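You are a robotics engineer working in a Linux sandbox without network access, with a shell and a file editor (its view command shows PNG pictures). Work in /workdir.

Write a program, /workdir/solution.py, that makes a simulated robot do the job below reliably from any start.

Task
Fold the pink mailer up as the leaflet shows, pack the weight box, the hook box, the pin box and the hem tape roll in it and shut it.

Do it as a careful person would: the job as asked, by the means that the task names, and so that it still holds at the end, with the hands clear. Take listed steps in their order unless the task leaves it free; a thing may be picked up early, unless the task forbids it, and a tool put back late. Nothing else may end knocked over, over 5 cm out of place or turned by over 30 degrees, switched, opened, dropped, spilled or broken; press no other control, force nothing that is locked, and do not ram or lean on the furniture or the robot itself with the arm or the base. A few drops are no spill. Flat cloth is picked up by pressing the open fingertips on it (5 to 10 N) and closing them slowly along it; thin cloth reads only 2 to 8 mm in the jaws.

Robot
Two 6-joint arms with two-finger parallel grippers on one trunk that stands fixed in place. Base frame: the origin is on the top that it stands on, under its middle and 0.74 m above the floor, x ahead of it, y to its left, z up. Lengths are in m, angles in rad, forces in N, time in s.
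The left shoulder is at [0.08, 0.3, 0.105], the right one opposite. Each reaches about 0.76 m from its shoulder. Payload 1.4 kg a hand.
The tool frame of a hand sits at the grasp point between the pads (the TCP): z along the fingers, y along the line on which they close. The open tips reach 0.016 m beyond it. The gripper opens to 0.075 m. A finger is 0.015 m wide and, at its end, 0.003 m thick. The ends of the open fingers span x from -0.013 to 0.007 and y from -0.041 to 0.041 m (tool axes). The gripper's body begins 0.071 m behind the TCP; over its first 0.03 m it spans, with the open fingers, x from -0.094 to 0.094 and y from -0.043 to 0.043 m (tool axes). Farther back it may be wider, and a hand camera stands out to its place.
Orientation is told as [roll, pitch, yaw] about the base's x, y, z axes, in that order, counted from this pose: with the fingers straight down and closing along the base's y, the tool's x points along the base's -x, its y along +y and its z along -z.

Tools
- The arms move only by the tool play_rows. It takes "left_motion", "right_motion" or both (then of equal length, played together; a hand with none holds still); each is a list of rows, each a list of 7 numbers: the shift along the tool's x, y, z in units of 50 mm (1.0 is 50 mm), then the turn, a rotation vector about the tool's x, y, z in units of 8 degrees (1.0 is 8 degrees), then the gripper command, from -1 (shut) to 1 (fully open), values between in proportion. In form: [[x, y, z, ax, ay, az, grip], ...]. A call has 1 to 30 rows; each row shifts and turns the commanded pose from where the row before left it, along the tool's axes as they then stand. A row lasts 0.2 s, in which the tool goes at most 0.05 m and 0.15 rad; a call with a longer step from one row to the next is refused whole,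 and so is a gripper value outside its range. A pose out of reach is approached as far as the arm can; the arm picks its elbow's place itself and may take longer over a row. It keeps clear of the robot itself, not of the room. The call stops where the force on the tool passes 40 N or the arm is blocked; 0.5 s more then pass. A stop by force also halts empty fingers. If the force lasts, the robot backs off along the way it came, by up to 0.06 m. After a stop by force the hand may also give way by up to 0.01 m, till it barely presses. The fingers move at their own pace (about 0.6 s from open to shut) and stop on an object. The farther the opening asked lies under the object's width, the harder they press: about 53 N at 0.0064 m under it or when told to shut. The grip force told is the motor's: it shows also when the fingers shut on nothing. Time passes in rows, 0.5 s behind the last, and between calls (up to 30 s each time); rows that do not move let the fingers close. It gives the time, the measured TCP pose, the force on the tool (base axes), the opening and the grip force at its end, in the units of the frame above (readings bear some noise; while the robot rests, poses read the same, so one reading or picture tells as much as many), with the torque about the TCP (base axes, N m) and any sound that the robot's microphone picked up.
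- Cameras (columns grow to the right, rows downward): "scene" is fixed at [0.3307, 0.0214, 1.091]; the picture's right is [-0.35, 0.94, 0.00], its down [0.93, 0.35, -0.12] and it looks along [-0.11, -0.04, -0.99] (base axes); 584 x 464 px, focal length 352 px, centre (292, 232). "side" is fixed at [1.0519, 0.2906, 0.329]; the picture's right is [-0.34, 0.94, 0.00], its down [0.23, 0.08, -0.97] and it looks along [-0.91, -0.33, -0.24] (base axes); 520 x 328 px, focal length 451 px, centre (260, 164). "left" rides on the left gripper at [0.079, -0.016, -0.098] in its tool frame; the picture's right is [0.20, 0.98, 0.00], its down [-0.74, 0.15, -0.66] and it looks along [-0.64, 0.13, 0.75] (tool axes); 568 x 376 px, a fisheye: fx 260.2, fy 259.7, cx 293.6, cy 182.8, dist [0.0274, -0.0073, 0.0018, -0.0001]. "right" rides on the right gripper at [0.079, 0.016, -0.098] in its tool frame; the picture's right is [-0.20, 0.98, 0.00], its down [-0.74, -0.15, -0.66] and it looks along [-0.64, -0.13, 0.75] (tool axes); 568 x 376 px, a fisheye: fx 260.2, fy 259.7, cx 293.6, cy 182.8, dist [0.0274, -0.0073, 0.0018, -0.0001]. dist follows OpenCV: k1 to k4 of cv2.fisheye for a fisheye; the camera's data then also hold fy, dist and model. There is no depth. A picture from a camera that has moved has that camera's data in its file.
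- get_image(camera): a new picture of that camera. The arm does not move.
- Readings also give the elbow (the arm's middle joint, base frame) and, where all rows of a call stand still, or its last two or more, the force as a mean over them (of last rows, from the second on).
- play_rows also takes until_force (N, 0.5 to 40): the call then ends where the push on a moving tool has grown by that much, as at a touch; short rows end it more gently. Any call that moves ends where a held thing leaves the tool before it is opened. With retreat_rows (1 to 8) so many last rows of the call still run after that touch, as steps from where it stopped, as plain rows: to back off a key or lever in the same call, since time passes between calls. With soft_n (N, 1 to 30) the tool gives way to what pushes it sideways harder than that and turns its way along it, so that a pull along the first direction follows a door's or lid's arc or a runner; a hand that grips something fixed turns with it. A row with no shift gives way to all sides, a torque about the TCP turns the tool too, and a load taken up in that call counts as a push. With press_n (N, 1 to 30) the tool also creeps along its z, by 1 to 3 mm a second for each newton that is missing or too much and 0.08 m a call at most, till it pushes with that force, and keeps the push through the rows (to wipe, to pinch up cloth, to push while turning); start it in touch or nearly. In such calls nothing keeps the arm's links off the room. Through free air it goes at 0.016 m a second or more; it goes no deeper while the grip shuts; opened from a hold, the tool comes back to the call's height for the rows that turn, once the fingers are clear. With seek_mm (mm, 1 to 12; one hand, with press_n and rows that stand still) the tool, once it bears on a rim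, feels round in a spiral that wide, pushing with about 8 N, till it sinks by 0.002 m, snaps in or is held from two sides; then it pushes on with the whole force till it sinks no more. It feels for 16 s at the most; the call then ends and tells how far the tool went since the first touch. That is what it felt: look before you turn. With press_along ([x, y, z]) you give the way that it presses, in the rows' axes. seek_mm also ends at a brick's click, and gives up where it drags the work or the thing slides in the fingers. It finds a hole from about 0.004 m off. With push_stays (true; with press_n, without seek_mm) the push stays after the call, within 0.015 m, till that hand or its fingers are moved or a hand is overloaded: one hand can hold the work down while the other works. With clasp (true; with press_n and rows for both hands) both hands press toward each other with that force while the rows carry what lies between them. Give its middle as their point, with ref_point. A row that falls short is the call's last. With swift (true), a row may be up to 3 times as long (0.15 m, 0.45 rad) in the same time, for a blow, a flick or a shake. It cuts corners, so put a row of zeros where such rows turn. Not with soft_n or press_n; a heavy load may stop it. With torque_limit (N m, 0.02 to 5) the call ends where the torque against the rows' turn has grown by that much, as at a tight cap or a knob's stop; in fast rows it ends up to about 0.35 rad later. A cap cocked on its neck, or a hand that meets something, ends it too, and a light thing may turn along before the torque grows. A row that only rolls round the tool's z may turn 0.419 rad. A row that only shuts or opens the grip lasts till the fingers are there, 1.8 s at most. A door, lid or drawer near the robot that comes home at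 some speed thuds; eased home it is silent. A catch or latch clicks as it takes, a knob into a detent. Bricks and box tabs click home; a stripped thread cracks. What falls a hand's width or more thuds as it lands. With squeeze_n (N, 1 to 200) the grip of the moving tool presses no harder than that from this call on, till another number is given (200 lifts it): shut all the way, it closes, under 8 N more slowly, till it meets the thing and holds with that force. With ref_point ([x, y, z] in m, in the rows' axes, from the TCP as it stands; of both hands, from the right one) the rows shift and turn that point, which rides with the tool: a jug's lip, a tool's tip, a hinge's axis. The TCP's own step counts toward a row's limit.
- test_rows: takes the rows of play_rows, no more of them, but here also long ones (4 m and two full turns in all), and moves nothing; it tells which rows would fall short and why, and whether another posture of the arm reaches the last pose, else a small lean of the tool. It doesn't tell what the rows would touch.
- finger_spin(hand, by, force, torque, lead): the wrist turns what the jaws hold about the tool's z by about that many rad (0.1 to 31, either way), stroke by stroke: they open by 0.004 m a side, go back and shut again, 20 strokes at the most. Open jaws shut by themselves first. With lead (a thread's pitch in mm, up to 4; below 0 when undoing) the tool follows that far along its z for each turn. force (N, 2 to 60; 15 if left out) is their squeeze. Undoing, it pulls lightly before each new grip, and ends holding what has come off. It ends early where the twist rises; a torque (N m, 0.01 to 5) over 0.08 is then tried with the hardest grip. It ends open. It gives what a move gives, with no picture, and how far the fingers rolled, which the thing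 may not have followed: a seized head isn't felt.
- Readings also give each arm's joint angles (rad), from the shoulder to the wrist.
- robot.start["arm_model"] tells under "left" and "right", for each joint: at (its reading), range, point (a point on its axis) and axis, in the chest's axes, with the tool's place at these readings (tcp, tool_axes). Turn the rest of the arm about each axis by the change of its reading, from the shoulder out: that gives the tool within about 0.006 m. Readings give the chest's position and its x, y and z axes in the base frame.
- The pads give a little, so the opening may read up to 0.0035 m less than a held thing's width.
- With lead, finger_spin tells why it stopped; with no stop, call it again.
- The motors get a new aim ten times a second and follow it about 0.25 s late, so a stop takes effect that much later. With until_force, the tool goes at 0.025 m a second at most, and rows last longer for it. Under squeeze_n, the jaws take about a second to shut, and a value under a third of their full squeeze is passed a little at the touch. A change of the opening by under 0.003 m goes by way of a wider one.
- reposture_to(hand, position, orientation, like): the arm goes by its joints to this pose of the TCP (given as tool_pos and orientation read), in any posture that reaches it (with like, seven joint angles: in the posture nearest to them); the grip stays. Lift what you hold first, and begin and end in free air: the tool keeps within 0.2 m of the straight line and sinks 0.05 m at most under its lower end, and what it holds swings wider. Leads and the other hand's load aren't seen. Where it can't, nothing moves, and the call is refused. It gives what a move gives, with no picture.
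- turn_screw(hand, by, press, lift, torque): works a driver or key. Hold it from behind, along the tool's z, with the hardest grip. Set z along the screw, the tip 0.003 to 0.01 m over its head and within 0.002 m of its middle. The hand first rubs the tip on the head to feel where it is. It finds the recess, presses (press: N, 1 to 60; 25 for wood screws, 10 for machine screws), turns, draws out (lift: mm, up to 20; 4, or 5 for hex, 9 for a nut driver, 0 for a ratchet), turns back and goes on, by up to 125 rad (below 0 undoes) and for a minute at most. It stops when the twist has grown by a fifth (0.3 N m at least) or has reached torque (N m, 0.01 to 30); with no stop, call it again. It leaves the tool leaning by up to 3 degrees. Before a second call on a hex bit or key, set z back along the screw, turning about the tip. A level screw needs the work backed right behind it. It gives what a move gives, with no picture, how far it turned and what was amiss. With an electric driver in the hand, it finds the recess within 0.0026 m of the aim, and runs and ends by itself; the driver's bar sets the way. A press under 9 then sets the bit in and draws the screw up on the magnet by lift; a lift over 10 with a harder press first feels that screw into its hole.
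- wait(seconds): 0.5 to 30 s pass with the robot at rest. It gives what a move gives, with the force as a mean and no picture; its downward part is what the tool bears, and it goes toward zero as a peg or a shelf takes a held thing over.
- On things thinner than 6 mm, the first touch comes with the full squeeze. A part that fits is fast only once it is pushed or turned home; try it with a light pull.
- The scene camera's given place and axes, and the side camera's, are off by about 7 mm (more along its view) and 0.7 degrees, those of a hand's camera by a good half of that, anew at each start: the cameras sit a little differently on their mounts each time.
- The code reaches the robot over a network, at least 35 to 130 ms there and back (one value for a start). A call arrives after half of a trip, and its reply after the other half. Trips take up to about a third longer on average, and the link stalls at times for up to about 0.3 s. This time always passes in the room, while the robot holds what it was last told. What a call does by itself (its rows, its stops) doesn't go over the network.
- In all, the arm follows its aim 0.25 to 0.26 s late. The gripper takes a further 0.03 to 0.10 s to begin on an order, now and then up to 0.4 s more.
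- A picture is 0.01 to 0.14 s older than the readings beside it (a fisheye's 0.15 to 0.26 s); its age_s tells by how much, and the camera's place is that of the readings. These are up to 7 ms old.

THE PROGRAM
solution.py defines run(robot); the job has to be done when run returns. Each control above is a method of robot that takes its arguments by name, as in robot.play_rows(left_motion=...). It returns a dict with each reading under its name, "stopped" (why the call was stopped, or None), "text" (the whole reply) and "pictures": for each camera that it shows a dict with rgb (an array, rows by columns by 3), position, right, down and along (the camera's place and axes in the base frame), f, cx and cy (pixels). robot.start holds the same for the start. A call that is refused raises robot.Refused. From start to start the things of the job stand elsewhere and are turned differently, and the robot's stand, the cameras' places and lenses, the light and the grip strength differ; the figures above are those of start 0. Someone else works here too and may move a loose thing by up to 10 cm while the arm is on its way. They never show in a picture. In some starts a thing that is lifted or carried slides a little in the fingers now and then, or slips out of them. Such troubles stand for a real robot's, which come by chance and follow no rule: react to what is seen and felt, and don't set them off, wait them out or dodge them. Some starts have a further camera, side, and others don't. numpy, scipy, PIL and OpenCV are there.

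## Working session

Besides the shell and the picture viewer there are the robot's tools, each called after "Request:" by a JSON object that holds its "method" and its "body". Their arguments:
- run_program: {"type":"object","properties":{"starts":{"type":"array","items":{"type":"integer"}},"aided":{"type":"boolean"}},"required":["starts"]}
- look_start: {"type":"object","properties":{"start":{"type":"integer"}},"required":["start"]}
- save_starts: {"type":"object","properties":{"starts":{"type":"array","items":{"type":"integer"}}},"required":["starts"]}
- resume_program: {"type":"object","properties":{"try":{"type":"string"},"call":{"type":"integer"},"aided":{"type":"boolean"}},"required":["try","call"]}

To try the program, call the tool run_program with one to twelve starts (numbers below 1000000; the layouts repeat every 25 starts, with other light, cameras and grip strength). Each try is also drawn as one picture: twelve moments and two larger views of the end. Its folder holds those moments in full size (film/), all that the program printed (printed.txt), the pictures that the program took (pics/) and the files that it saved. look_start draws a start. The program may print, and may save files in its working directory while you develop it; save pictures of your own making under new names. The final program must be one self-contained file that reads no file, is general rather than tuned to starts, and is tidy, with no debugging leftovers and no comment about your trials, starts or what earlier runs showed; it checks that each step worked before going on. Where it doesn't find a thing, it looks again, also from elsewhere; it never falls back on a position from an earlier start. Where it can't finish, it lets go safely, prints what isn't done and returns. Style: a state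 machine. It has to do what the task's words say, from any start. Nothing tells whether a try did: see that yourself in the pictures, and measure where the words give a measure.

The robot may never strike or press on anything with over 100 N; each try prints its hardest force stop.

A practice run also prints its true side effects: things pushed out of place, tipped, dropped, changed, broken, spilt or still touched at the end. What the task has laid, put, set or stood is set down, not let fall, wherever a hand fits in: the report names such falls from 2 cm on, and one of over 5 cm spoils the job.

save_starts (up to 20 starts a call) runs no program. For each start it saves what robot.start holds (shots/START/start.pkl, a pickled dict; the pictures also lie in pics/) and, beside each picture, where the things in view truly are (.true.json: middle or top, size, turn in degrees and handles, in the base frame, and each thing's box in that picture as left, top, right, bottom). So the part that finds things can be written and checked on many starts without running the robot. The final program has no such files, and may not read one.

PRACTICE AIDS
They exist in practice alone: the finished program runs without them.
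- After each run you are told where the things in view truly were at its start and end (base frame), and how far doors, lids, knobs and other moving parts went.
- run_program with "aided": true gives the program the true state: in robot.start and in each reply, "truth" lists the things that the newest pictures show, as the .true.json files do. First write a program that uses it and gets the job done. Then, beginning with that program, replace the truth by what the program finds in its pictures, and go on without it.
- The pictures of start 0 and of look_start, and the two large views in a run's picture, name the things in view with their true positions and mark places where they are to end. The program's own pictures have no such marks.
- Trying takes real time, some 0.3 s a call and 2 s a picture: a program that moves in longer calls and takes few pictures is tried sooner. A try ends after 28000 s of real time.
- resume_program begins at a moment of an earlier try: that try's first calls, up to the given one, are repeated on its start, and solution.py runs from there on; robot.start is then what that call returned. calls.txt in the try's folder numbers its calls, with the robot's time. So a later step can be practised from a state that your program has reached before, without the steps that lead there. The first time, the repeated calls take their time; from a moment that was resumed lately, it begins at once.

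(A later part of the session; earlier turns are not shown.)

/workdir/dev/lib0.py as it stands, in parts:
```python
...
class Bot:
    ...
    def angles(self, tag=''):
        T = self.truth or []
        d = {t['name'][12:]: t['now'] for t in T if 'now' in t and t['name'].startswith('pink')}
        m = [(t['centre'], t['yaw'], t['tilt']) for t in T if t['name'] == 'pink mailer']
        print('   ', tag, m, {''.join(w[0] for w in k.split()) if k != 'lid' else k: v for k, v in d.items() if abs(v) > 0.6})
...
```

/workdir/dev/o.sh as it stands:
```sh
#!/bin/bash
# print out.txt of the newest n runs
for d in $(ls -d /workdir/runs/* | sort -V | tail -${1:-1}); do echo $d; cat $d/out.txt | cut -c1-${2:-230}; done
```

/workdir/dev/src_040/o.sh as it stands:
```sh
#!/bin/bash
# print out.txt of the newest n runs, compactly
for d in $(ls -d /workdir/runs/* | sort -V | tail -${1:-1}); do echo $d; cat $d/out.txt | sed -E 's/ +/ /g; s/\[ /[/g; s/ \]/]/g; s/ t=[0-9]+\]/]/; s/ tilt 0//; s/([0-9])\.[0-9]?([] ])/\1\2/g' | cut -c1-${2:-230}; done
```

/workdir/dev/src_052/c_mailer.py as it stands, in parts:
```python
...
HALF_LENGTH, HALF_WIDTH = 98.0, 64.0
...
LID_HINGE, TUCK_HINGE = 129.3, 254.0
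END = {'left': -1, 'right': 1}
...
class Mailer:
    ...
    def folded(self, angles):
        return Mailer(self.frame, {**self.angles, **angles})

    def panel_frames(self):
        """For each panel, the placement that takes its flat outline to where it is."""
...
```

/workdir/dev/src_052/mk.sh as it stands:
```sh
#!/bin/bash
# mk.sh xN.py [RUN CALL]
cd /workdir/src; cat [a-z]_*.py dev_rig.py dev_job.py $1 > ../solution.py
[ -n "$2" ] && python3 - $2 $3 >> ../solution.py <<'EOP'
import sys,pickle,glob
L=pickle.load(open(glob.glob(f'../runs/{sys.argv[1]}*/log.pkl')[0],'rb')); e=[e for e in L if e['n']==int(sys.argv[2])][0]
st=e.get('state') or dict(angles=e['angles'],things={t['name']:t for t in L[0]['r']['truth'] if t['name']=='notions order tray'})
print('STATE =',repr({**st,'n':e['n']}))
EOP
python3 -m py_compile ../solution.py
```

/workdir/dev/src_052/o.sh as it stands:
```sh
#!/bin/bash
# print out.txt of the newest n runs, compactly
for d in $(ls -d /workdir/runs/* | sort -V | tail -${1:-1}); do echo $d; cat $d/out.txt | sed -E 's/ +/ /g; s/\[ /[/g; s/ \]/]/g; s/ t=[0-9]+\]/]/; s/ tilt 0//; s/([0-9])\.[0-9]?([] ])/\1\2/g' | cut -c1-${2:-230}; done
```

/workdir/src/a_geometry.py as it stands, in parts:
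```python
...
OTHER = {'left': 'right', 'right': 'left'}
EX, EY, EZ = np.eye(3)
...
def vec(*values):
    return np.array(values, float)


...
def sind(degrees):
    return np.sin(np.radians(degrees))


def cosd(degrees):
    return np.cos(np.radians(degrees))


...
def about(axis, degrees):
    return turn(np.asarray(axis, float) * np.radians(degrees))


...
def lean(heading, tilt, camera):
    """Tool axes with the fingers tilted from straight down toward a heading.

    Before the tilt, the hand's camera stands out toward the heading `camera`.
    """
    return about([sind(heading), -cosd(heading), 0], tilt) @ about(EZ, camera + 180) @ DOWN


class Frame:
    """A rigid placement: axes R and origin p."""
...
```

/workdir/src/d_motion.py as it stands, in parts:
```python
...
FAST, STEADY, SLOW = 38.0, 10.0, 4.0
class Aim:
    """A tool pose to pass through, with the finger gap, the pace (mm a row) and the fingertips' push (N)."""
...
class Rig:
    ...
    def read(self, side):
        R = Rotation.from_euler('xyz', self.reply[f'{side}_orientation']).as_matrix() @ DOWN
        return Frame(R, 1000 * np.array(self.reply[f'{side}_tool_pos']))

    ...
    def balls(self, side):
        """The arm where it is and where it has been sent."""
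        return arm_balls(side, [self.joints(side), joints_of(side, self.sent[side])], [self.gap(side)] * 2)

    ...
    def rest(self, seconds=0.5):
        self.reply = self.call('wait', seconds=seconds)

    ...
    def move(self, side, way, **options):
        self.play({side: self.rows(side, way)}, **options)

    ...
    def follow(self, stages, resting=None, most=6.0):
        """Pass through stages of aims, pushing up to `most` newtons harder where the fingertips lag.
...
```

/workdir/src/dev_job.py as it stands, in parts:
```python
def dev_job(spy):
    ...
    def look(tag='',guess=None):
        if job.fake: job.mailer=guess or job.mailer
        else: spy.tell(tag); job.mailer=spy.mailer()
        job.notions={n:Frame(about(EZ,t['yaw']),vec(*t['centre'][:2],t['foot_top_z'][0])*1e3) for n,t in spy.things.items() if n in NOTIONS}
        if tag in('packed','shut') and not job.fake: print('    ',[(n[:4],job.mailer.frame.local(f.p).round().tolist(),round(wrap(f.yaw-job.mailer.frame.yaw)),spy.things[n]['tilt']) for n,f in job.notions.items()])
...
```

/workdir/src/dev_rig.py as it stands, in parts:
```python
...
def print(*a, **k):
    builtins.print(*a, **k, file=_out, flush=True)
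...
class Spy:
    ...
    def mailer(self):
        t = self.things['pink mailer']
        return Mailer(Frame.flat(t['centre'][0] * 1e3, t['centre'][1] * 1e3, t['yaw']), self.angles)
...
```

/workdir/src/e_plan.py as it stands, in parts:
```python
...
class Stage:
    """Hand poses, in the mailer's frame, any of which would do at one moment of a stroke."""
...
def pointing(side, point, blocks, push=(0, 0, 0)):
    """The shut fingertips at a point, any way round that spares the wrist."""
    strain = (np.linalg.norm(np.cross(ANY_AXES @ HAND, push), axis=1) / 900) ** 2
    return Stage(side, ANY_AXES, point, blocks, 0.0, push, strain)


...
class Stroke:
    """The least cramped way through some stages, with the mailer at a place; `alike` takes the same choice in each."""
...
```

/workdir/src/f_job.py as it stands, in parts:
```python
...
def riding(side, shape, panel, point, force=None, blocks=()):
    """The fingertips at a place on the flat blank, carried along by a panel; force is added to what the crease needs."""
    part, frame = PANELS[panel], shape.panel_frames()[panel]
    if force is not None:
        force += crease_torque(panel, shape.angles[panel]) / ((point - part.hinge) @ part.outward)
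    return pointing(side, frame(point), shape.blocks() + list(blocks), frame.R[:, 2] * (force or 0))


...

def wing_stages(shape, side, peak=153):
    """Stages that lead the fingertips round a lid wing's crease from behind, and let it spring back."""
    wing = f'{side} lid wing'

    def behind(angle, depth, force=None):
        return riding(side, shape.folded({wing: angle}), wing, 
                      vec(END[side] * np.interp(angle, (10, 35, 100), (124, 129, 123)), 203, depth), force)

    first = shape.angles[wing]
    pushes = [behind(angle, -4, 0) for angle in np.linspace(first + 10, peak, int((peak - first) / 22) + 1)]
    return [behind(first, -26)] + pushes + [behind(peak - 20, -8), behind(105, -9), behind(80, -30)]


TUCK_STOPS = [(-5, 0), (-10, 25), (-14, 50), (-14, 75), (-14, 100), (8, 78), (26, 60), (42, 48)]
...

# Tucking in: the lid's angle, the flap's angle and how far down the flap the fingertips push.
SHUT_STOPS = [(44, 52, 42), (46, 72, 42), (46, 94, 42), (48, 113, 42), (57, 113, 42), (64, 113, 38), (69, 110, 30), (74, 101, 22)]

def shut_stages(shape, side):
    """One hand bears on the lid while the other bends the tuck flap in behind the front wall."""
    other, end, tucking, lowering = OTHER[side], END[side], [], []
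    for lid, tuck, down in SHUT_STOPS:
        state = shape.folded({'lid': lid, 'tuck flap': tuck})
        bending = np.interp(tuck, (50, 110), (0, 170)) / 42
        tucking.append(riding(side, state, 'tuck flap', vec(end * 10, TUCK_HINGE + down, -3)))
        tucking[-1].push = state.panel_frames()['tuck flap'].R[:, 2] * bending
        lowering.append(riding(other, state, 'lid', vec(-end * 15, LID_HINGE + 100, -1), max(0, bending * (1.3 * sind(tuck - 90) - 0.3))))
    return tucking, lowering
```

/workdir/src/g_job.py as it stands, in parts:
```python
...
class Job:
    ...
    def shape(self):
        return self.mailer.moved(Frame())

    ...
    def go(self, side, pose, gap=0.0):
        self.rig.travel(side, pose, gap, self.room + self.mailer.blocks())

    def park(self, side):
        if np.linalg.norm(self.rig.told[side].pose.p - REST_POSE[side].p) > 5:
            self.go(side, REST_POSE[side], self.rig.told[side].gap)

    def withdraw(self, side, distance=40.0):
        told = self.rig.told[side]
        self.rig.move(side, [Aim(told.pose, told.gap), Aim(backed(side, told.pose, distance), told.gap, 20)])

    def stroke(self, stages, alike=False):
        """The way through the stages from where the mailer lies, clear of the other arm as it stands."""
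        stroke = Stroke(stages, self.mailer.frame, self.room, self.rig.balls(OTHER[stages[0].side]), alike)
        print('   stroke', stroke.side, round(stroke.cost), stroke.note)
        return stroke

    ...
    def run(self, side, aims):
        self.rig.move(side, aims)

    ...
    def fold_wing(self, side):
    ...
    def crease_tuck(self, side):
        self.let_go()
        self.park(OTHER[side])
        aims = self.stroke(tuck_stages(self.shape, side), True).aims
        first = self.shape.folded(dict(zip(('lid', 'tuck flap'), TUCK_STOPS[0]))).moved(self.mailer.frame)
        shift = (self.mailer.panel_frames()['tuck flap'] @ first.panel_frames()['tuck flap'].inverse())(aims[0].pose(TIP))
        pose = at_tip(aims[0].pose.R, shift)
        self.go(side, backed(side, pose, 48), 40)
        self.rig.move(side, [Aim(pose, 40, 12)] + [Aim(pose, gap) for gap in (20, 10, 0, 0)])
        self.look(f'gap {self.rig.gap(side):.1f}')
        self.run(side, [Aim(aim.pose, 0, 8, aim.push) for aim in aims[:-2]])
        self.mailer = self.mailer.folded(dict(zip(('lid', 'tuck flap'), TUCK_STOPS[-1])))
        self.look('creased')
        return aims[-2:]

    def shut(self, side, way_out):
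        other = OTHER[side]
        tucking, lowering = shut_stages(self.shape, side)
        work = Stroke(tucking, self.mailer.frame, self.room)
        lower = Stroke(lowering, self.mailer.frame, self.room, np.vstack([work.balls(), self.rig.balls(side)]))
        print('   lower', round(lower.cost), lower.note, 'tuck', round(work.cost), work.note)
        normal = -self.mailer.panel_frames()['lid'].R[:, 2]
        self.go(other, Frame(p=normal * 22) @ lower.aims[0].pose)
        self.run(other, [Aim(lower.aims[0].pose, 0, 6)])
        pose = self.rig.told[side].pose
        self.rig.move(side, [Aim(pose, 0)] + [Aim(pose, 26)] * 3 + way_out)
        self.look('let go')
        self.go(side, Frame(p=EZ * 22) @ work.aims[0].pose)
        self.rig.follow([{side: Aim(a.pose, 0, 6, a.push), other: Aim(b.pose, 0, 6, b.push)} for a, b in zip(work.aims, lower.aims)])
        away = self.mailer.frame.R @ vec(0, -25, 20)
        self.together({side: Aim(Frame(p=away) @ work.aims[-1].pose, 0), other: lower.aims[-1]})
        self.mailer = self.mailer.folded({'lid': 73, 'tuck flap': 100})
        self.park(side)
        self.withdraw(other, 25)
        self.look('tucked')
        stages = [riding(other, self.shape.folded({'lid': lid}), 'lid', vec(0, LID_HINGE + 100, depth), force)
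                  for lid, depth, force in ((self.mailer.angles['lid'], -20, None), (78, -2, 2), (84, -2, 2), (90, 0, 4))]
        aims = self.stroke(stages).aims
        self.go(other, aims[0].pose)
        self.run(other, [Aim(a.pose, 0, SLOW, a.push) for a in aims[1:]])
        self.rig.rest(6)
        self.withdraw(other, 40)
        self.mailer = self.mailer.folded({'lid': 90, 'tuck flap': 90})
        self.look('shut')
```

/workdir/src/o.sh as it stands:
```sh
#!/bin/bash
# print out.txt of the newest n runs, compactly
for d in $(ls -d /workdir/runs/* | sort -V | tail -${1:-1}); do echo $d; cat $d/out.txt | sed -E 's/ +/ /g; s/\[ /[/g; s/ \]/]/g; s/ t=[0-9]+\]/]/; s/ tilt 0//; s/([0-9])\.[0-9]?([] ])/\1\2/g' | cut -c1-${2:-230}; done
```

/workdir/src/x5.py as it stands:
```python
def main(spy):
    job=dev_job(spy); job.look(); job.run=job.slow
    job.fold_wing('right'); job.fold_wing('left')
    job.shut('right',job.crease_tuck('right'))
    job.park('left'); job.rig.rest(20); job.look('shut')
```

```bash
cd /workdir/src; ./o.sh 1 240 | sed -E 's/ (lfe|lbe|low|lwt|liw|rfe|rbe|row|rwt|riw|fw|bw)=[0-9]+//g; s/, /,/g'
```

```text
/workdir/runs/056_start4
 [178] [304,-2,2] -89 lid=-21
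 hold 0 0 45>-89 c91
 gap 2.5
 [181] gripped [302,-3,3] -88 tilt 2 lid=-4 tf=3
 [182] pressed [298,-1,2] -87 lid=-3 tf=3
 stroke right 6 0 2 0 0 0 0 0 1 0 0 0 60>93 c69 | 60>93 c116 | 60>93 c69
 [184] r lag [-0 0 2] x [0 0 0] ff [-0 -0 0] l lag [3 -5 0] x [0 0 0] ff [0 0 -7] [298,-2,2] -87 lid=-3 tf=3 rlw=4
 [185] r lag [-0 1 2] x [-0 0 0] ff [-0 -0 0] l lag [3 -4 0] x [0 -0 -0] ff [0 0 -7] [298,-2,2] -87 lid=-3 tf=3 rlw=5
 [186] r lag [-0 1 2] x [-0 0 0] ff [-0 -0 0] l lag [3 -4 0] x [1 -1 -0] ff [0 0 -7] [298,-2,2] -87 lid=-2 tf=3 rlw=5
 [187] r lag [0 -2 2] x [-0 1 0] ff [-0 -1 0] l lag [2 -2 0] x [2 -1 -0] ff [0 0 -7] [295,-1,2] -88 lid=-3 tf=3 rlw=12
 [188] r lag [-2 -6 -0] x [0 -0 1] ff [-1 -1 0] l lag [1 0 0] x [2 -1 -0] ff [0 0 -7] [295,-1,2] -89 lid=-2 tf=2 rlw=22
 [189] r lag [-0 -2 -1] x [-0 -1 1] ff [-1 -1 0] l lag [1 1 0] x [2 -1 -0] ff [0 0 -7] [295,-1,2] -89 lid=-2 rlw=27
 [190] r lag [1 1 -2] x [-0 -2 1] ff [-3 -0 0] l lag [1 3 0] x [3 -1 -1] ff [1 0 -7] [295,-1,2] -89 rlw=69
 [191] r lag [2 2 -2] x [-0 -1 1] ff [-3 1 -0] l lag [1 4 0] x [3 -1 -1] ff [1 -0 -7] [295,-1,2] -89 rlw=108
 [192] r lag [2 1 -3] x [0 -1 0] ff [-3 3 -0] l lag [1 3 0] x [3 -0 -1] ff [1 -1 -6] [294,-1,2] -89 rlw=140
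 [193] r lag [-2 -1 -3] x [1 -1 0] ff [-2 4 -0] l lag [1 2 0] x [3 -0 -1] ff [1 -2 -6] [292,-3,2] -87 lid=-3 tf=3 rlw=166
 [195] err [-0 -1 -1] load [1 0 0] ff [0 0 0] gap 0/0 [292,-3,2] -87 lid=-4 tf=4 rlw=134
 [196] err [0 0 -2] load [1 -0 1] ff [0 0 0] gap 0/0 [292,-3,2] -87 lid=-4 tf=4 rlw=98
 [197] err [-1 -0 -0] load [2 -0 0] ff [0 0 0] gap 0/0 [292,-3,2] -87 lid=-4 tf=4 rlw=97
 [197] wing [292,-3,2] -87 lid=-4 tf=4 rlw=97
 [198] let go [292,-3,2] -87 lid=-9 tf=4 rlw=97
 hold 0 0 60>93 c-88
 gap 2.2
 [204] gripped [290,8,2] -88 lid=-5 tf=4 rlw=97
 [205] pressed [290,8,2] -88 lid=-4 tf=4 rlw=97
 stroke left 9 0 4 0 0 0 0 0 1 0 0 0 60>-88 c-88 | 60>-88 c-129 | 60>-88 c-88
 [207] l lag [1 0 2] x [0 0 0] ff [0 -0 0] r lag [1 -8 0] x [0 0 0] ff [-0 0 -7] [290,8,2] -88 lid=-4 tf=4 llw=11 rlw=97
 [208] l lag [0 0 2] x [0 -0 0] ff [0 -0 0] r lag [1 -6 0] x [0 -1 0] ff [-0 0 -7] [290,8,2] -88 lid=-4 tf=4 llw=10 rlw=97
 [209] l lag [1 0 2] x [0 0 0] ff [0 -0 0] r lag [1 -3 0] x [1 -2 0] ff [-0 0 -7] [290,8,2] -88 lid=-3 tf=2 llw=9 rlw=97
 [210] l lag [-0 -1 0] x [0 0 1] ff [0 -1 0] r lag [0 2 0] x [2 -2 1] ff [-0 0 -7] [288,7,2] -87 tf=-2 llw=14 rlw=97
 [211] l lag [1 -2 -1] x [0 -0 1] ff [1 -1 0] r lag [1 4 0] x [2 -2 1] ff [-0 0 -7] [287,6,2] -87 tf=-2 llw=37 rlw=97
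 [212] l lag [-1 0 -1] x [1 -0 0] ff [1 -1 0] r lag [0 3 0] x [2 -1 1] ff [-0 0 -7] [287,6,2] -87 tf=-2 llw=42 rlw=97
 [213] l lag [-0 -1 -4] x [0 -0 0] ff [3 -0 0] r lag [0 3 0] x [2 -1 0] ff [-1 0 -7] [287,6,2] -87 tf=-2 llw=69 rlw=97
 [214] l lag [-0 -1 -4] x [0 -0 0] ff [3 -0 0] r lag [0 3 0] x [2 -0 0] ff [-1 0 -7] [287,6,2] -87 tf=-2 llw=69 rlw=97
 [215] l lag [-1 -1 -4] x [0 -1 -0] ff [3 -0 0] r lag [1 4 0] x [2 -0 0] ff [-1 0 -7] [287,6,2] -87 tf=-2 llw=71 rlw=97
 [216] l lag [-0 0 -3] x [-0 -1 -0] ff [3 1 -0] r lag [1 4 0] x [2 0 0] ff [-1 -0 -7] [287,6,2] -87 tf=-2 llw=98 rlw=97
 [217] l lag [-0 0 -2] x [-0 -1 -1] ff [3 1 -0] r lag [0 3 0] x [2 0 0] ff [-1 -0 -7] [287,6,2] -87 tf=-2 llw=98 rlw=97
 [218] l lag [-0 0 0] x [-0 -1 -1] ff [3 3 -0] r lag [0 3 0] x [2 1 0] ff [-1 -1 -6] [287,6,2] -87 tf=-2 llw=126 rlw=97
 [219] l lag [1 -3 8] x [-0 -1 -1] ff [2 4 -0] r lag [1 1 0] x [2 1 0] ff [-1 -2 -6] [287,6,2] -87 lid=-2 llw=159 rlw=97
 [220] l lag [1 -3 8] x [-1 -2 -0] ff [2 4 -0] r lag [0 0 0] x [3 1 0] ff [-1 -2 -6] [287,6,2] -87 lid=-2 llw=159 rlw=97
 [221] l lag [1 -2 6] x [-2 -2 1] ff [2 4 -0] r lag [-0 0 0] x [3 1 0] ff [-1 -2 -6] [287,6,2] -87 lid=-2 llw=158 rlw=97
 [223] err [-0 -2 -0] load [-1 -0 0] ff [0 0 0] gap 0/0 [287,7,2] -87 lid=-4 tf=2 llw=118 rlw=97
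 [224] err [0 -3 -1] load [-2 -0 1] ff [0 0 0] gap 0/0 [287,7,2] -87 lid=-4 tf=2 llw=93 rlw=97
 [225] err [1 -1 -1] load [-4 -1 1] ff [0 0 0] gap 0/0 [287,7,2] -87 lid=-4 tf=2 llw=92 rlw=97
 [225] wing [287,7,2] -87 lid=-4 tf=2 llw=92 rlw=97
 [226] let go [287,7,2] -87 lid=-9 tf=3 llw=92 rlw=97
 stroke right 32 0 0 0 0 0 0 0 2 16 13 45>98 c-92 | 47>78 c-72 | 55>62 c-56 | 70>51 c-45 | 87>48 c-42 | 90>48 c-42
 [229] gap 2 [285,8,2] -88 lid=-10 tf=2 llw=92 rlw=97
 [230] 0 err [0 6 -0] load [-0 -0 -2] |2.0| [284,8,2] -89 lid=-9 tf=2 llw=92 rlw=97
 [231] 1 err [1 -4 4] load [-2 1 -3] |2.0| [284,8,2] -89 lid=-7 tf=18 llw=92 rlw=97
 [232] 2 err [0 -0 7] load [-1 1 -3] |2.0| [282,6,2] -87 lid=-15 tf=48 llw=92 rlw=97
 [233] 3 err [0 2 8] load [0 -1 -1] |2.0| [282,6,2] -87 tilt 1 lid=-17 tf=77 llw=92 rlw=97
 [234] 4 err [2 2 8] load [0 -2 -2] |2.0| [281,6,3] -87 tilt 1 lid=-18 tf=104 llw=92 rlw=96
 [235] 5 err [3 3 11] load [4 -6 -3] |2.0| [281,6,2] -87 lid=2 tf=84 llw=92 rlw=96
 [236] 6 err [3 3 15] load [2 -5 -3] |2.0| [281,7,2] -87 lid=19 tf=68 llw=92 rlw=96
 [237] 7 err [2 1 18] load [-1 0 -4] |2.0| [281,8,2] -88 lid=35 tf=58 llw=92 rlw=96
 [237] creased [281,8,2] -88 lid=35 tf=58 llw=92 rlw=96
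 lower 25 1 1 1 0 3 6 5 7 60>-118 c-178 | 60>-118 c164 tuck 0 0 0 0 0 0 0 0 0 36>24 c-84
 [239] 0 err [0 10 5] load [3 -3 -2] |0.0| [283,10,2] -87 lid=38 tf=54 llw=92 rlw=96
 [240] let go [283,10,2] -87 lid=38 tf=40 llw=92 rlw=96
 [243] r lag [-0 0 -0] x [0 0 0] ff [0 0 -0] l lag [-0 -1 -1] x [0 0 0] ff [-0 -0 -0] [283,10,2] -87 lid=41 tf=65 llw=92 rlw=96
 [244] r lag [-0 0 -0] x [-0 0 -0] ff [0 0 -1] l lag [0 3 -0] x [-0 -0 -0] ff [-0 -0 -0] [283,10,2] -87 lid=45 tf=78 llw=92 rlw=96
 [245] r lag [-0 -2 1] x [-0 0 -0] ff [0 2 -1] l lag [0 2 0] x [-0 0 -0] ff [-0 -0 -0] [283,10,2] -87 lid=45 tf=102 llw=92 rlw=96
 [246] r lag [-3 -4 -1] x [0 -0 0] ff [0 3 -1] l lag [-0 -0 2] x [-0 1 -0] ff [-0 -1 -1] [295,12,2] -81 lid=50 tf=101 llw=92 rlw=96
 [247] r lag [-3 -4 -0] x [-0 -1 0] ff [0 3 -1] l lag [-0 0 2] x [-0 1 0] ff [-0 -1 -1] [296,13,2] -81 lid=51 tf=100 llw=92 rlw=96
 [248] r lag [-2 -3 0] x [-0 -2 1] ff [0 3 -1] l lag [-0 0 2] x [-1 1 0] ff [-0 -1 -1] [296,13,2] -81 lid=51 tf=100 llw=92 rlw=96
 [249] r lag [-2 -1 -2] x [-0 -3 1] ff [0 4 -0] l lag [1 0 1] x [-1 1 1] ff [-0 -1 -1] [297,13,2] -81 lid=59 tf=94 llw=92 rlw=96
 [250] r lag [-1 -0 -1] x [-1 -3 0] ff [0 4 -0] l lag [-0 -1 0] x [-0 1 1] ff [-0 -1 -2] [298,13,2] -81 lid=64 tf=92 llw=92 rlw=96
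 [251] r lag [-0 1 -0] x [-1 -3 0] ff [0 4 -0] l lag [0 -2 -1] x [-0 1 1] ff [-0 -0 -1] [298,14,2] -81 lid=68 tf=84 llw=92 rlw=96
 [252] r lag [1 1 1] x [-1 -3 -0] ff [0 3 -0] l lag [-1 -0 -2] x [0 0 0] ff [-0 -0 -1] [298,14,2] -81 lid=72 tf=74 llw=92 rlw=96
 [253] err [0 0 -1] load [1 -2 4] ff [0 0 0] gap 0/0 [298,14,2] -81 lid=72 tf=56 llw=92 rlw=96
 [255] tucked [298,14,2] -81 lid=64 tf=56 llw=92 rlw=96
 stroke left 1 0 0 0 0 24>-21 c159 | 12>-21 c159
 [257] 0 err [4 -9 -4] load [-1 0 -1] |3.6| [316,12,2] -76 lid=78 tf=60 llw=92 rlw=96
 [258] 1 err [-2 -12 -6] load [-0 1 -3] |3.8| [316,12,2] -76 lid=82 tf=60 llw=92 rlw=96
 [259] 2 err [-5 -14 -11] load [-0 1 -3] |5.9| [326,15,1] -75 lid=82 tf=63 llw=92 rlw=96
 [261] shut [326,15,2] -75 lid=63 tf=59 llw=92 rlw=96
 [('weig',[-48.0,22.0,3],-167,0),('hook',[37.0,24.0,3],-179,0),('pin ',[-36.0,-21.0,3],13,0),('hem ',[34.0,-31.0,3],0,0)]
 [263] shut [327,19,2] -78 llw=92 rlw=96
 [('weig',[-50.0,22.0,3],-167,0),('hook',[36.0,24.0,3],-179,0),('pin ',[-37.0,-21.0,3],13,0),('hem ',[32.0,-31.0,3],-1,0)]
```

```bash
cd /workdir/src; python3 - <<'E'
s=open('f_job.py').read()
s=s.replace("SHUT_STOPS = [(44, 52, 42), (46, 72, 42), (46, 94, 42), (48, 113, 42), (57, 113, 42), (64, 113, 38), (69, 110, 30), (74, 101, 22)]",
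"SHUT_STOPS = [(48, 50, 40), (50, 72, 40), (51, 92, 40), (53, 111, 40), (60, 112, 40), (66, 111, 34), (72, 106, 25), (78, 97, 15)]")
s=s.replace("vec(end * 10, TUCK_HINGE + down, -3)","vec(0, TUCK_HINGE + down, -3)")
s=s.replace("vec(-end * 15, LID_HINGE + 100, -1), max(0, bending * (1.3 * sind(tuck - 90) - 0.3))","vec(0, LID_HINGE + 55, -1), max(0, bending * (2.3 * sind(tuck - 90) - 0.3))").replace("other, end, tucking, lowering = OTHER[side], END[side], [], []","other, tucking, lowering = OTHER[side], [], []")
s=s.replace("def wing_stages(shape, side, peak=153)","def wing_stages(shape, side, peak=146)")
open('f_job.py','w').write(s)
s=open('g_job.py').read()
s=s.replace("for a, b in zip(work.aims, lower.aims)])","for a, b in zip(work.aims, lower.aims)], most=8)")
s=s.replace("self.run(other, [Aim(a.pose, 0, SLOW, a.push) for a in aims[1:]])","self.rig.follow([{other: Aim(a.pose, 0, SLOW, a.push)} for a in aims[1:]], most=8)")
s=s.replace("((self.mailer.angles['lid'], -20, None), (78, -2, 2), (84, -2, 2), (90, 0, 4))","((self.mailer.angles['lid'], -20, None), (82, -2, 0), (90, 2, 2))")
open('g_job.py','w').write(s)
E
./mk.sh x5.py 055_start4 178; OMP_NUM_THREADS=1 python3 fake.py 055_start4:178 | tail -4
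```

```text
   stroke right 5 1 0 0 0 0 0 0 2 2 0 45>96 c-94 | 47>77 c-75 | 55>61 c-59 | 69>50 c-48 | 86>46 c-44 | 89>46 c-44
   lower 2 0 0 0 0 0 0 0 0 24>-119 c-112 tuck 0 0 0 0 0 0 0 0 0 36>1 c-89
   stroke left 2 0 0 1 12>-29 c-136 | 0>0 c-136
055_start4:178 robot time 626 cpu 7.0
```

Request:
{"method": "resume_program", "body": {"try": "055_start4", "call": 178, "aided": true}}

```text
start 4: the program ran to its end; ended at 661 s after 98 calls; force stops 0; side effects: none; picture: runs/057_start4/film.png
truly, at the start (base frame, m): pink mailer middle [0.233, 0.035, 0.002], turned 45.0 degrees; weight box middle [0.544, 0.328, 0.014], turned -137.0 degrees; pink mailer inside top [0.231, 0.038, 0.003], turned 45.0 degrees; hook box middle [0.465, 0.264, 0.015], turned -144.0 degrees; pin box middle [0.593, 0.267, 0.014], turned -139.0 degrees; hem tape roll middle [0.514, 0.202, 0.015], turned -141.0 degrees; pink mailer right inner wall middle [0.376, 0.178, 0.002], turned to 0.0 degrees (shut 90.0, open 0.0); notions order tray middle [0.529, 0.265, 0.005], turned -141.0 degrees; pink mailer right wall top middle [0.351, 0.153, 0.002], turned to 0.0 degrees (shut 90.0, open 0.0); pink mailer right back ear middle [0.253, 0.19, 0.002], turned to 0.0 degrees (shut 90.0, open 0.0); pink mailer right outer wall middle [0.326, 0.128, 0.002], turned to 0.0 degrees (shut 90.0, open 0.0); pink mailer right lid wing middle [0.176, 0.25, 0.002], turned to 0.0 degrees (shut 90.0, open 0.0); pink mailer right front ear middle [0.388, 0.055, 0.002], turned to -0.0 degrees (shut 90.0, open 0.0); pink mailer left front ear middle [0.213, -0.119, 0.002], turned to -0.0 degrees (shut 90.0, open 0.0); pink mailer front wall middle [0.301, -0.033, 0.002],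 turned to 0.0 degrees (shut 90.0, open 0.0); pink mailer back wall middle [0.165, 0.104, 0.002], turned to -0.0 degrees (shut 90.0, open 0.0)
truly, at the end (base frame, m): pink mailer middle [0.269, 0.014, 0.002], turned -91.0 degrees; weight box middle [0.294, 0.061, 0.012], turned 101.0 degrees; hook box middle [0.297, -0.023, 0.013], turned 90.0 degrees; pin box middle [0.251, 0.049, 0.012], turned -79.0 degrees; hem tape roll middle [0.244, -0.022, 0.013], turned -93.0 degrees; pink mailer left wall top middle [0.271, 0.109, 0.067], turned to 80.5 degrees (shut 90.0, open 0.0); pink mailer left lid wing middle [0.267, 0.102, 0.082], turned to 88.3 degrees (shut 90.0, open 0.0); pink mailer left outer wall middle [0.271, 0.113, 0.034], turned to 89.6 degrees (shut 90.0, open 0.0); pink mailer left inner wall middle [0.271, 0.105, 0.036], turned to 98.8 degrees (shut 90.0, open 0.0); pink mailer right wall top middle [0.267, -0.081, 0.067], turned to 89.0 degrees (shut 90.0, open 0.0); pink mailer left front ear middle [0.234, 0.11, 0.035], turned to 89.5 degrees (shut 90.0, open 0.0); pink mailer right lid wing middle [0.264, -0.07, 0.082], turned to 96.1 degrees (shut 90.0, open 0.0); pink mailer right outer wall middle [0.267, -0.084, 0.034], turned to 89.6 degrees (shut 90.0, open 0.0); notions order tray middle [0.529, 0.266, 0.005], turned -141.0 degrees; pink mailer right inner wall middle [0.267, -0.077, 0.035], turned to 90.4 degrees (shut 90.0, open 0.0); pink mailer right front ear middle [0.23, -0.08, 0.035], turned to 89.5 degrees (shut 90.0, open 0.0)
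truly, parts that move: pink mailer right inner wall turns from 90 (shut) to 0 (open) degrees: 0 at the start, 0 to 90.4 on the way, 90.4 at the end; pink mailer right wall top turns from 90 (shut) to 0 (open) degrees: 0 at the start, 0 to 89.1 on the way, 89 at the end; pink mailer right back ear turns from 90 (shut) to 0 (open) degrees: 0 at the start, 0 to 0 on the way, 0 at the end; pink mailer right outer wall turns from 90 (shut) to 0 (open) degrees: 0 at the start, 0 to 89.6 on the way, 89.6 at the end; pink mailer right lid wing turns from 90 (shut) to 0 (open) degrees: 0 at the start, 0 to 166.5 on the way, 96.1 at the end; pink mailer right front ear turns from 90 (shut) to 0 (open) degrees: -0 at the start, -0 to 89.5 on the way, 89.5 at the end; pink mailer left front ear turns from 90 (shut) to 0 (open) degrees: -0 at the start, -0 to 89.5 on the way, 89.5 at the end; pink mailer front wall turns from 90 (shut) to 0 (open) degrees: 0 at the start, 0 to 86.1 on the way, 86.1 at the end
```

```bash
cd /workdir/src; ./o.sh 1 240 | sed -E 's/ (lfe|lbe|low|lwt|liw|rfe|rbe|row|rwt|riw|fw|bw)=[0-9]+//g; s/, /,/g' > /tmp/o.txt; grep 'wing' /tmp/o.txt; sed -n '/creased/,$p' /tmp/o.txt | sed -E 's/ (llw|rlw)=[0-9]+//g'
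```

```text
 [201] wing [292,-3,2] -88 lid=-4 tf=4 rlw=96
 [222] wing [290,8,2] -89 lid=-2 llw=86 rlw=96
 [234] creased [282,10,2] -89 lid=35 tf=57
 lower 2 0 0 0 0 0 0 0 0 24>-119 c-112 tuck 0 0 0 0 0 0 0 0 0 24>30 c-86
 [236] 0 err [3 8 4] load [1 -1 -2] |0.0| [282,10,2] -89 lid=35 tf=56
 [237] let go [282,10,2] -89 lid=36 tf=52
 [240] r lag [-0 0 0] x [0 0 0] ff [0 0 0] l lag [-2 -5 -2] x [0 0 0] ff [0 -1 -1] [282,10,2] -90 lid=35 tf=52
 [241] r lag [-0 0 0] x [0 0 0] ff [0 0 0] l lag [-2 -4 -2] x [-0 -0 -0] ff [0 -1 -1] [282,10,2] -90 lid=35 tf=52
 [242] r lag [-0 0 0] x [-0 0 0] ff [0 0 0] l lag [-2 -4 -2] x [-0 -1 -0] ff [0 -1 -1] [281,10,2] -90 lid=35 tf=52
 [243] r lag [-0 2 1] x [0 0 0] ff [-0 0 -1] l lag [-1 -4 -2] x [-0 -1 -1] ff [-0 -1 -1] [281,10,2] -90 lid=37 tf=68
 [244] r lag [-0 2 1] x [0 0 0] ff [-0 0 -1] l lag [-1 -4 -2] x [-0 -2 -1] ff [-0 -1 -1] [281,10,2] -90 lid=37 tf=68
 [245] r lag [-0 2 1] x [0 0 0] ff [0 0 -1] l lag [-1 -3 -2] x [-0 -2 -2] ff [-0 -1 -1] [281,10,2] -90 lid=37 tf=68
 [246] r lag [-0 3 2] x [0 1 0] ff [-0 2 -1] l lag [-1 -4 -2] x [-0 -3 -2] ff [0 -1 -1] [281,10,2] -90 lid=37 tf=83
 [247] r lag [-0 3 2] x [0 1 1] ff [-0 2 -1] l lag [-1 -4 -2] x [-0 -3 -3] ff [0 -1 -1] [281,10,2] -90 lid=37 tf=83
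 [248] r lag [-0 2 3] x [0 1 1] ff [-0 2 -1] l lag [-1 -4 -2] x [-0 -4 -3] ff [0 -1 -1] [281,10,2] -90 lid=37 tf=85
 [249] r lag [-0 0 1] x [0 1 2] ff [-0 3 -1] l lag [-1 -5 -4] x [-0 -4 -4] ff [-0 -2 -3] [281,10,2] -90 lid=36 tf=100
 [250] r lag [-0 -0 1] x [0 1 2] ff [-0 3 -1] l lag [-1 -5 -4] x [0 -5 -5] ff [0 -2 -3] [281,10,2] -90 lid=36 tf=100
 [251] r lag [-0 -0 1] x [0 1 3] ff [-0 3 -1] l lag [-1 -5 -4] x [0 -5 -5] ff [0 -2 -3] [281,10,2] -90 lid=36 tf=101
 [252] r lag [-0 -3 -2] x [0 1 3] ff [-0 4 -0] l lag [-1 -6 -7] x [0 -5 -5] ff [0 -2 -4] [281,10,2] -90 lid=39 tf=105
 [253] r lag [-0 -3 -2] x [0 1 3] ff [-0 4 -0] l lag [-1 -6 -6] x [1 -5 -6] ff [-0 -2 -4] [281,10,2] -90 lid=40 tf=105
 [254] r lag [-0 -3 -0] x [0 0 2] ff [-0 4 -0] l lag [-1 -6 -6] x [1 -4 -6] ff [-0 -2 -4] [281,10,2] -90 lid=40 tf=106
 [255] r lag [-0 -2 -1] x [0 0 3] ff [-0 4 -0] l lag [-1 -7 -9] x [2 -4 -6] ff [0 -1 -4] [281,10,2] -90 lid=43 tf=105
 [256] r lag [-0 -1 0] x [-0 -0 3] ff [0 4 -0] l lag [-1 -7 -8] x [2 -4 -6] ff [0 -1 -4] [281,10,2] -90 lid=44 tf=104
 [257] r lag [-0 -1 0] x [-0 -0 3] ff [-0 4 -0] l lag [-2 -7 -8] x [2 -3 -6] ff [0 -1 -4] [281,10,2] -90 lid=44 tf=104
 [258] r lag [-0 0 0] x [-0 -0 3] ff [-0 3 -0] l lag [-1 -8 -12] x [2 -3 -6] ff [-0 -1 -3] [281,10,2] -90 lid=47 tf=101
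 [259] r lag [-0 0 0] x [-0 -0 3] ff [-0 3 -0] l lag [-1 -8 -12] x [3 -3 -6] ff [-0 -1 -3] [281,10,2] -90 lid=47 tf=101
 [260] r lag [-0 0 0] x [0 -0 3] ff [-0 3 -0] l lag [-2 -8 -12] x [3 -2 -6] ff [-0 -1 -3] [281,10,2] -90 lid=47 tf=101
 [261] r lag [-0 2 1] x [0 -0 3] ff [0 3 -0] l lag [-3 -9 -15] x [3 -2 -6] ff [0 -0 -2] [281,10,2] -89 lid=50 tf=96
 [262] r lag [-0 2 1] x [0 -0 4] ff [0 3 -0] l lag [-3 -8 -15] x [3 -2 -6] ff [0 -0 -2] [281,10,2] -89 lid=50 tf=96
 [263] r lag [-0 2 1] x [0 -0 4] ff [0 3 -0] l lag [-3 -9 -15] x [3 -2 -6] ff [0 -0 -2] [281,10,2] -89 lid=50 tf=96
 [264] err [-0 -6 -2] load [0 0 3] ff [0 0 0] gap 0/0 [281,10,2] -89 lid=54 tf=59
 [266] tucked [271,14,2] -91 lid=40 tf=48
 stroke left 2 0 0 1 24>-61 c175 | 12>-91 c173
 [268] l lag [-1 -5 0] x [0 0 0] ff [0 -0 -1] [270,14,2] -91 lid=80 tf=49
 [269] l lag [-1 -2 1] x [0 -0 0] ff [0 -0 -1] [269,14,2] -91 lid=82 tf=49
 [270] l lag [-0 -2 -7] x [-0 -0 0] ff [0 0 -3] [269,14,2] -91 lid=86 tf=33
 [271] l lag [-1 -2 -5] x [0 -1 -1] ff [0 0 -3] [269,14,2] -91 lid=86 tf=29
 [272] l lag [-1 -1 -5] x [1 -1 -3] ff [-0 0 -3] [269,14,2] -91 lid=86 tf=29
 [274] shut [269,14,2] -91 lid=70 tf=44
 [('weig',[-46.0,24.0,3],-168,0),('hook',[37.0,29.0,3],-179,0),('pin ',[-35.0,-19.0,3],12,0),('hem ',[36.0,-24.0,3],-2,0)]
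 [276] shut [269,14,2] -91
 [('weig',[-47.0,24.0,3],-168,0),('hook',[37.0,29.0,3],-179,0),('pin ',[-35.0,-19.0,3],12,0),('hem ',[36.0,-24.0,3],-2,0)]
```

```bash
cd /workdir/src
python3 - <<'E'
s=open('f_job.py').read()
a=s.index("# Tucking in:")
s=s[:a]+'''# Tucking in with one finger on the lid and one on the flap. Each stage gives the lid's and the flap's angle; where the
# finger has left the flap, also the hand's tilt and gap.
SHUT_STAGES = [(46, 52, 0, 0), (48, 72, 0, 0), (50, 94, 0, 0), (53, 115, 0, 0), (63, 115, 0, 0), (71, 115, 0, 0),
               (75, 100, 28, 44), (78, 98, 8, 55), (85, 93, 3, 58), (92, 89, 0, 58)]


def shut_stages(shape, side):
    """Stages that bend the tuck flap in behind the front wall and press the lid home."""
    ways, stages = [(sway, camera) for sway in (-24, -12, 0, 12, 24) for camera in (0, 180)], []
    for lid, tuck, tilt, gap in SHUT_STAGES:
        state = shape.folded({'lid': lid, 'tuck flap': tuck})
        frames = state.panel_frames()
        upper = frames['lid'](vec(0, TUCK_HINGE - 32, 0))
        push = frames['lid'].R[:, 2] * np.interp(lid, (71, 85), (1.5, 4))
        if not gap:
            span = upper - frames['tuck flap'](vec(0, TUCK_HINGE + 40, 0))
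            tilt, gap = np.degrees(np.arctan2(span[2], span[1])), np.linalg.norm(span)
            push = push + frames['lid'].R[:, 1] * np.interp(tuck, (72, 115), (0, -2))
        axes = np.array([lean(90, tilt, camera) @ about(EY, sway) for sway, camera in ways])
        tips = upper - vec(0, cosd(tilt), sind(tilt)) * gap / 2
        blocks = state.blocks(('lid', 'tuck flap', 'front wall'))
        if not stages:
            stages.append(Stage(side, axes, tips + vec(0, 8, 45), blocks, gap))
        stages.append(Stage(side, axes, tips, blocks, gap, push, np.array([(sway / 12) ** 2 for sway, _ in ways])))
    return stages


def backing_stages(shape, side):
    """The fingertips come up to the back wall and nudge the box, so that it stands against them."""
    blocks = shape.blocks() + shape.folded({'lid': 20}).blocks()
    return [pointing(side, vec(0, HALF_WIDTH + gap, 38), blocks) for gap in (25, 6)]
'''
open('f_job.py','w').write(s)
s=open('g_job.py').read()
a=s.index("        self.run(side, [Aim(aim.pose, 0, 8, aim.push) for aim in aims[:-2]])")
s=s[:a]+'''        self.run(side, [Aim(aim.pose, 0, 8, aim.push) for aim in aims[:-2]])
        last = aims[-3].pose
        self.rig.move(side, [Aim(last, 0)] + [Aim(last, 26)] * 3 + aims[-2:])
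        self.mailer = self.mailer.folded(dict(zip(('lid', 'tuck flap'), TUCK_STOPS[-1])))
        self.look('creased')

    def shut(self, side):
        other = OTHER[side]
        work = Stroke(shut_stages(self.shape, side), self.mailer.frame, self.room, None, True)
        backing = Stroke(backing_stages(self.shape, other), self.mailer.frame, self.room, np.vstack([work.balls(), self.rig.balls(side)]))
        print('   backing', round(backing.cost), backing.note)
        self.go(other, backing.aims[0].pose)
        self.rig.move(other, [Aim(Frame(p=-8 * self.mailer.frame.R[:, 1]) @ backing.aims[1].pose, 0, 6)])
        self.look('backed')
        first, *aims = self.stroke(shut_stages(self.shape, side), True).aims
        self.go(side, first.pose, first.gap)
        self.rig.follow([{side: Aim(aim.pose, aim.gap, 6, aim.push)} for aim in aims])
        self.rig.rest(6)
        self.withdraw(side, 40)
        self.mailer = self.mailer.folded({'lid': 90, 'tuck flap': 90})
        self.look('shut')
'''
open('g_job.py','w').write(s)
E
cat > x5.py <<'E'
def main(spy):
    job=dev_job(spy); job.look(); job.run=job.slow
    job.fold_wing('right'); job.fold_wing('left')
    job.crease_tuck('right'); job.shut('right')
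    job.park('right'); job.park('left'); job.rig.rest(20); job.look('shut')
E
./mk.sh x5.py 055_start4 178; OMP_NUM_THREADS=1 python3 fake.py 055_start4:178 | tail -n +7
```

```text
   stroke right 5 1 0 0 0 0 0 0 2 2 0 45>96 c-94 | 47>77 c-75 | 55>61 c-59 | 69>50 c-48 | 86>46 c-44 | 89>46 c-44
TROUBLE a place is out of reach ['shut', '__init__']
055_start4:178 robot time 560 cpu 4.0
```

```bash
cd /workdir/src; python3 - <<'E'
s=open('f_job.py').read()
s=s.replace("SHUT_STAGES = [(46, 52, 0, 0), (48, 72, 0, 0), (50, 94, 0, 0), (53, 115, 0, 0),","SHUT_STAGES = [(52, 76, 0, 0), (53, 96, 0, 0), (55, 115, 0, 0),")
s=s.replace("tips + vec(0, 8, 45), blocks, gap))","tips + vec(0, 0, 45), blocks, gap))")
s=s.replace('''def backing_stages''','''def lowering_stages(shape, side):
    """The fingertips push the lid down from behind, so that it stays leaning over the box."""
    return [riding(side, shape.folded({'lid': lid}), 'lid', vec(0, TUCK_HINGE - 25, depth), force)
            for lid, depth, force in ((shape.angles['lid'] - 5, -20, None), (45, -3, 0), (62, -3, 0), (48, -25, None))]


def backing_stages''')
open('f_job.py','w').write(s)
s=open('g_job.py').read()
s=s.replace('''        other = OTHER[side]
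        work = Stroke(shut_stages''','''        other = OTHER[side]
        first, *aims = self.stroke(lowering_stages(self.shape, side)).aims
        self.go(side, first.pose)
        self.run(side, aims)
        self.mailer = self.mailer.folded({'lid': 47})
        self.look('lowered')
        work = Stroke(shut_stages''')
open('g_job.py','w').write(s)
E
./mk.sh x5.py 055_start4 178; OMP_NUM_THREADS=1 python3 fake.py 055_start4:178 | tail -n +7
```

```text
   stroke right 5 1 0 0 0 0 0 0 2 2 0 45>96 c-94 | 47>77 c-75 | 55>61 c-59 | 69>50 c-48 | 86>46 c-44 | 89>46 c-44
   stroke right 1 0 0 0 0 24>61 c128 | 24>91 c129 | 24>121 c127 | 24>91 c129
   backing 1 0 0 60>-119 c94
   FAKE: robot gap 78, table gap 4
   stroke right 11 2 1 1 1 1 1 1 1 1 1 13>73 c-88 | 20>37 c-85 | 33>23 c-82 | 40>19 c-81 | 48>17 c-80 | 30>25 c-83 | 14>57 c-87 | 12>77 c-88 | 12>91 c-89
055_start4:178 robot time 633 cpu 6.3
```

```bash
cd /workdir/src; sed -i 's/HALF_WIDTH + gap, 38)/HALF_WIDTH + gap, 46)/' f_job.py; ./mk.sh x5.py 055_start4 178; OMP_NUM_THREADS=1 python3 fake.py 055_start4:178 | tail -n +9
```

```text
   backing 1 0 0 60>-119 c94
   stroke right 11 2 1 1 1 1 1 1 1 1 1 13>73 c-88 | 20>37 c-85 | 33>23 c-82 | 40>19 c-81 | 48>17 c-80 | 30>25 c-83 | 14>57 c-87 | 12>77 c-88 | 12>91 c-89
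055_start4:178 robot time 633 cpu 6.4
```

Request:
{"method": "resume_program", "body": {"try": "055_start4", "call": 178, "aided": true}}

```text
start 4: the program crashed; ended at 609 s after 68 calls; force stops 0; side effects: hem mailer back is still touched; hem mailer flap is still touched; picture: runs/058_start4/film.png
truly, at the start (base frame, m): pink mailer middle [0.233, 0.035, 0.002], turned 45.0 degrees; weight box middle [0.544, 0.328, 0.014], turned -137.0 degrees; pink mailer inside top [0.231, 0.038, 0.003], turned 45.0 degrees; hook box middle [0.465, 0.264, 0.015], turned -144.0 degrees; pin box middle [0.593, 0.267, 0.014], turned -139.0 degrees; hem tape roll middle [0.514, 0.202, 0.015], turned -141.0 degrees; pink mailer right inner wall middle [0.376, 0.178, 0.002], turned to 0.0 degrees (shut 90.0, open 0.0); notions order tray middle [0.529, 0.265, 0.005], turned -141.0 degrees; pink mailer right wall top middle [0.351, 0.153, 0.002], turned to 0.0 degrees (shut 90.0, open 0.0); pink mailer right back ear middle [0.253, 0.19, 0.002], turned to 0.0 degrees (shut 90.0, open 0.0); pink mailer right outer wall middle [0.326, 0.128, 0.002], turned to 0.0 degrees (shut 90.0, open 0.0); pink mailer right lid wing middle [0.176, 0.25, 0.002], turned to 0.0 degrees (shut 90.0, open 0.0); pink mailer right front ear middle [0.388, 0.055, 0.002], turned to -0.0 degrees (shut 90.0, open 0.0); pink mailer left front ear middle [0.213, -0.119, 0.002], turned to -0.0 degrees (shut 90.0, open 0.0); pink mailer front wall middle [0.301, -0.033, 0.002], turned to 0.0 degrees (shut 90.0, open 0.0); pink mailer back wall middle [0.165, 0.104, 0.002], turned to -0.0 degrees (shut 90.0, open 0.0)
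truly, at the end (base frame, m): pink mailer middle [0.2, 0.024, 0.002], turned -105.0 degrees; weight box middle [0.236, 0.062, 0.012], turned 87.0 degrees; pink mailer inside top [0.204, 0.023, 0.003], turned -105.0 degrees; hook box middle [0.215, -0.018, 0.013], turned 76.0 degrees; pin box middle [0.191, 0.063, 0.012], turned -94.0 degrees; hem tape roll middle [0.167, -0.003, 0.013], turned -110.0 degrees; pink mailer tuck flap middle [0.181, 0.029, 0.179], turned to 64.8 degrees (shut 90.0, open 0.0); pink mailer back wall middle [0.261, 0.007, 0.034], turned to 91.2 degrees (shut 90.0, open 0.0); pink mailer lid middle [0.235, 0.014, 0.123], turned to 24.0 degrees (shut 90.0, open 0.0); pink mailer left inner wall middle [0.224, 0.112, 0.036], turned to 98.8 degrees (shut 90.0, open 0.0); pink mailer left wall top middle [0.225, 0.116, 0.067], turned to 80.5 degrees (shut 90.0, open 0.0); pink mailer left lid wing middle [0.237, 0.106, 0.114], turned to 86.5 degrees (shut 90.0, open 0.0); pink mailer left outer wall middle [0.226, 0.119, 0.034], turned to 89.6 degrees (shut 90.0, open 0.0); pink mailer right lid wing middle [0.191, -0.062, 0.114], turned to 92.9 degrees (shut 90.0, open 0.0); pink mailer right inner wall middle [0.176, -0.064, 0.035], turned to 90.4 degrees (shut 90.0, open 0.0); pink mailer right wall top middle [0.175, -0.068, 0.067], turned to 89.0 degrees (shut 90.0, open 0.0)
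truly, parts that move: pink mailer right inner wall turns from 90 (shut) to 0 (open) degrees: 0 at the start, 0 to 90.4 on the way, 90.4 at the end; pink mailer right wall top turns from 90 (shut) to 0 (open) degrees: 0 at the start, 0 to 89.1 on the way, 89 at the end; pink mailer right back ear turns from 90 (shut) to 0 (open) degrees: 0 at the start, 0 to 0 on the way, 0 at the end; pink mailer right outer wall turns from 90 (shut) to 0 (open) degrees: 0 at the start, 0 to 89.6 on the way, 89.6 at the end; pink mailer right lid wing turns from 90 (shut) to 0 (open) degrees: 0 at the start, 0 to 165.7 on the way, 92.9 at the end; pink mailer right front ear turns from 90 (shut) to 0 (open) degrees: -0 at the start, -0 to 89.5 on the way, 89.5 at the end; pink mailer left front ear turns from 90 (shut) to 0 (open) degrees: -0 at the start, -0 to 89.5 on the way, 89.5 at the end; pink mailer front wall turns from 90 (shut) to 0 (open) degrees: 0 at the start, 0 to 86 on the way, 86 at the end
Traceback (most recent call last):
  File "solution.py", line 1465, in run
    main(spy)
    ~~~~^^^^^
  File "solution.py", line 1501, in main
    job.crease_tuck('right'); job.shut('right')
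                              ~~~~~~~~^^^^^^^^^
  File "solution.py", line 1400, in shut
    self.go(side, first.pose, first.gap)
    ~~~~~~~^^^^^^^^^^^^^^^^^^^^^^^^^^^^^
  File "solution.py", line 1048, in go
    self.rig.travel(side, pose, gap, self.room + self.mailer.blocks())
    ~~~~~~~~~~~~~~~^^^^^^^^^^^^^^^^^^^^^^^^^^^^^^^^^^^^^^^^^^^^^^^^^^^
  File "solution.py", line 607, in travel
    self.play({side: self.travel_rows(side, goal, gap, blocks, margin)})
    ~~~~~~~~~^^^^^^^^^^^^^^^^^^^^^^^^^^^^^^^^^^^^^^^^^^^^^^^^^^^^^^^^^^^
  File "solution.py", line 497, in play
    raise (Slipped if 'left the tool' in why else Trouble)(f'the arm was held up: {why}')
<run_path>.Trouble: the arm was held up: right hand out of reach, approached as far as the arm can
```

```bash
cd /workdir/src; ./o.sh 1 240 | sed -E 's/ (lfe|lbe|low|lwt|liw|rfe|rbe|row|rwt|riw|bw)=[0-9]+//g; s/, /,/g' > /tmp/o.txt; grep 'wing' /tmp/o.txt; sed -n '/creased/,$p' /tmp/o.txt
```

```text
 [200] wing [287,-2,2] -88 lid=-6 tf=6 rlw=96
 [223] wing [282,14,2] -89 lid=-5 tf=2 llw=87 rlw=96
 [236] creased [276,16,2] -89 fw=86 lid=9 tf=52 llw=87 rlw=93
 stroke right 1 0 0 0 0 36>91 c132 | 36>113 c130 | 36>91 c132
 [240] 0 err [-0 0 -2] load [0 -1 0] |1.1| [236,16,2] -99 lid=20 tf=52 llw=87 rlw=93
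 [241] 1 err [-0 0 -3] load [0 -0 -0] |1.4| [209,22,2] -104 lid=20 tf=52 llw=87 rlw=93
 [242] 2 err [-0 -0 -3] load [1 0 1] |0.0| [209,22,2] -104 lid=12 tf=52 llw=87 rlw=93
 [242] lowered [209,22,2] -104 lid=12 tf=52 llw=87 rlw=93
 backing 2 0 2 60>-119 c143
 [244] backed [201,24,2] -105 lid=12 tf=52 llw=86 rlw=93
 stroke right 327 2 1 1 32 83 171 35 1 1 1 13>48 c-103 | 22>18 c-101 | 35>6 c-98 | 42>2 c-97 | 50>0 c-95 | 30>9 c-99 | 14>41 c-103 | 12>61 c-104 | 12>74 c-105
 ! 246 None ['right hand out of reach,approached as far as the arm can: row 8 (row 8: the arm would meet the other arm; short by 0.005 m and 0.035 rad)']
```

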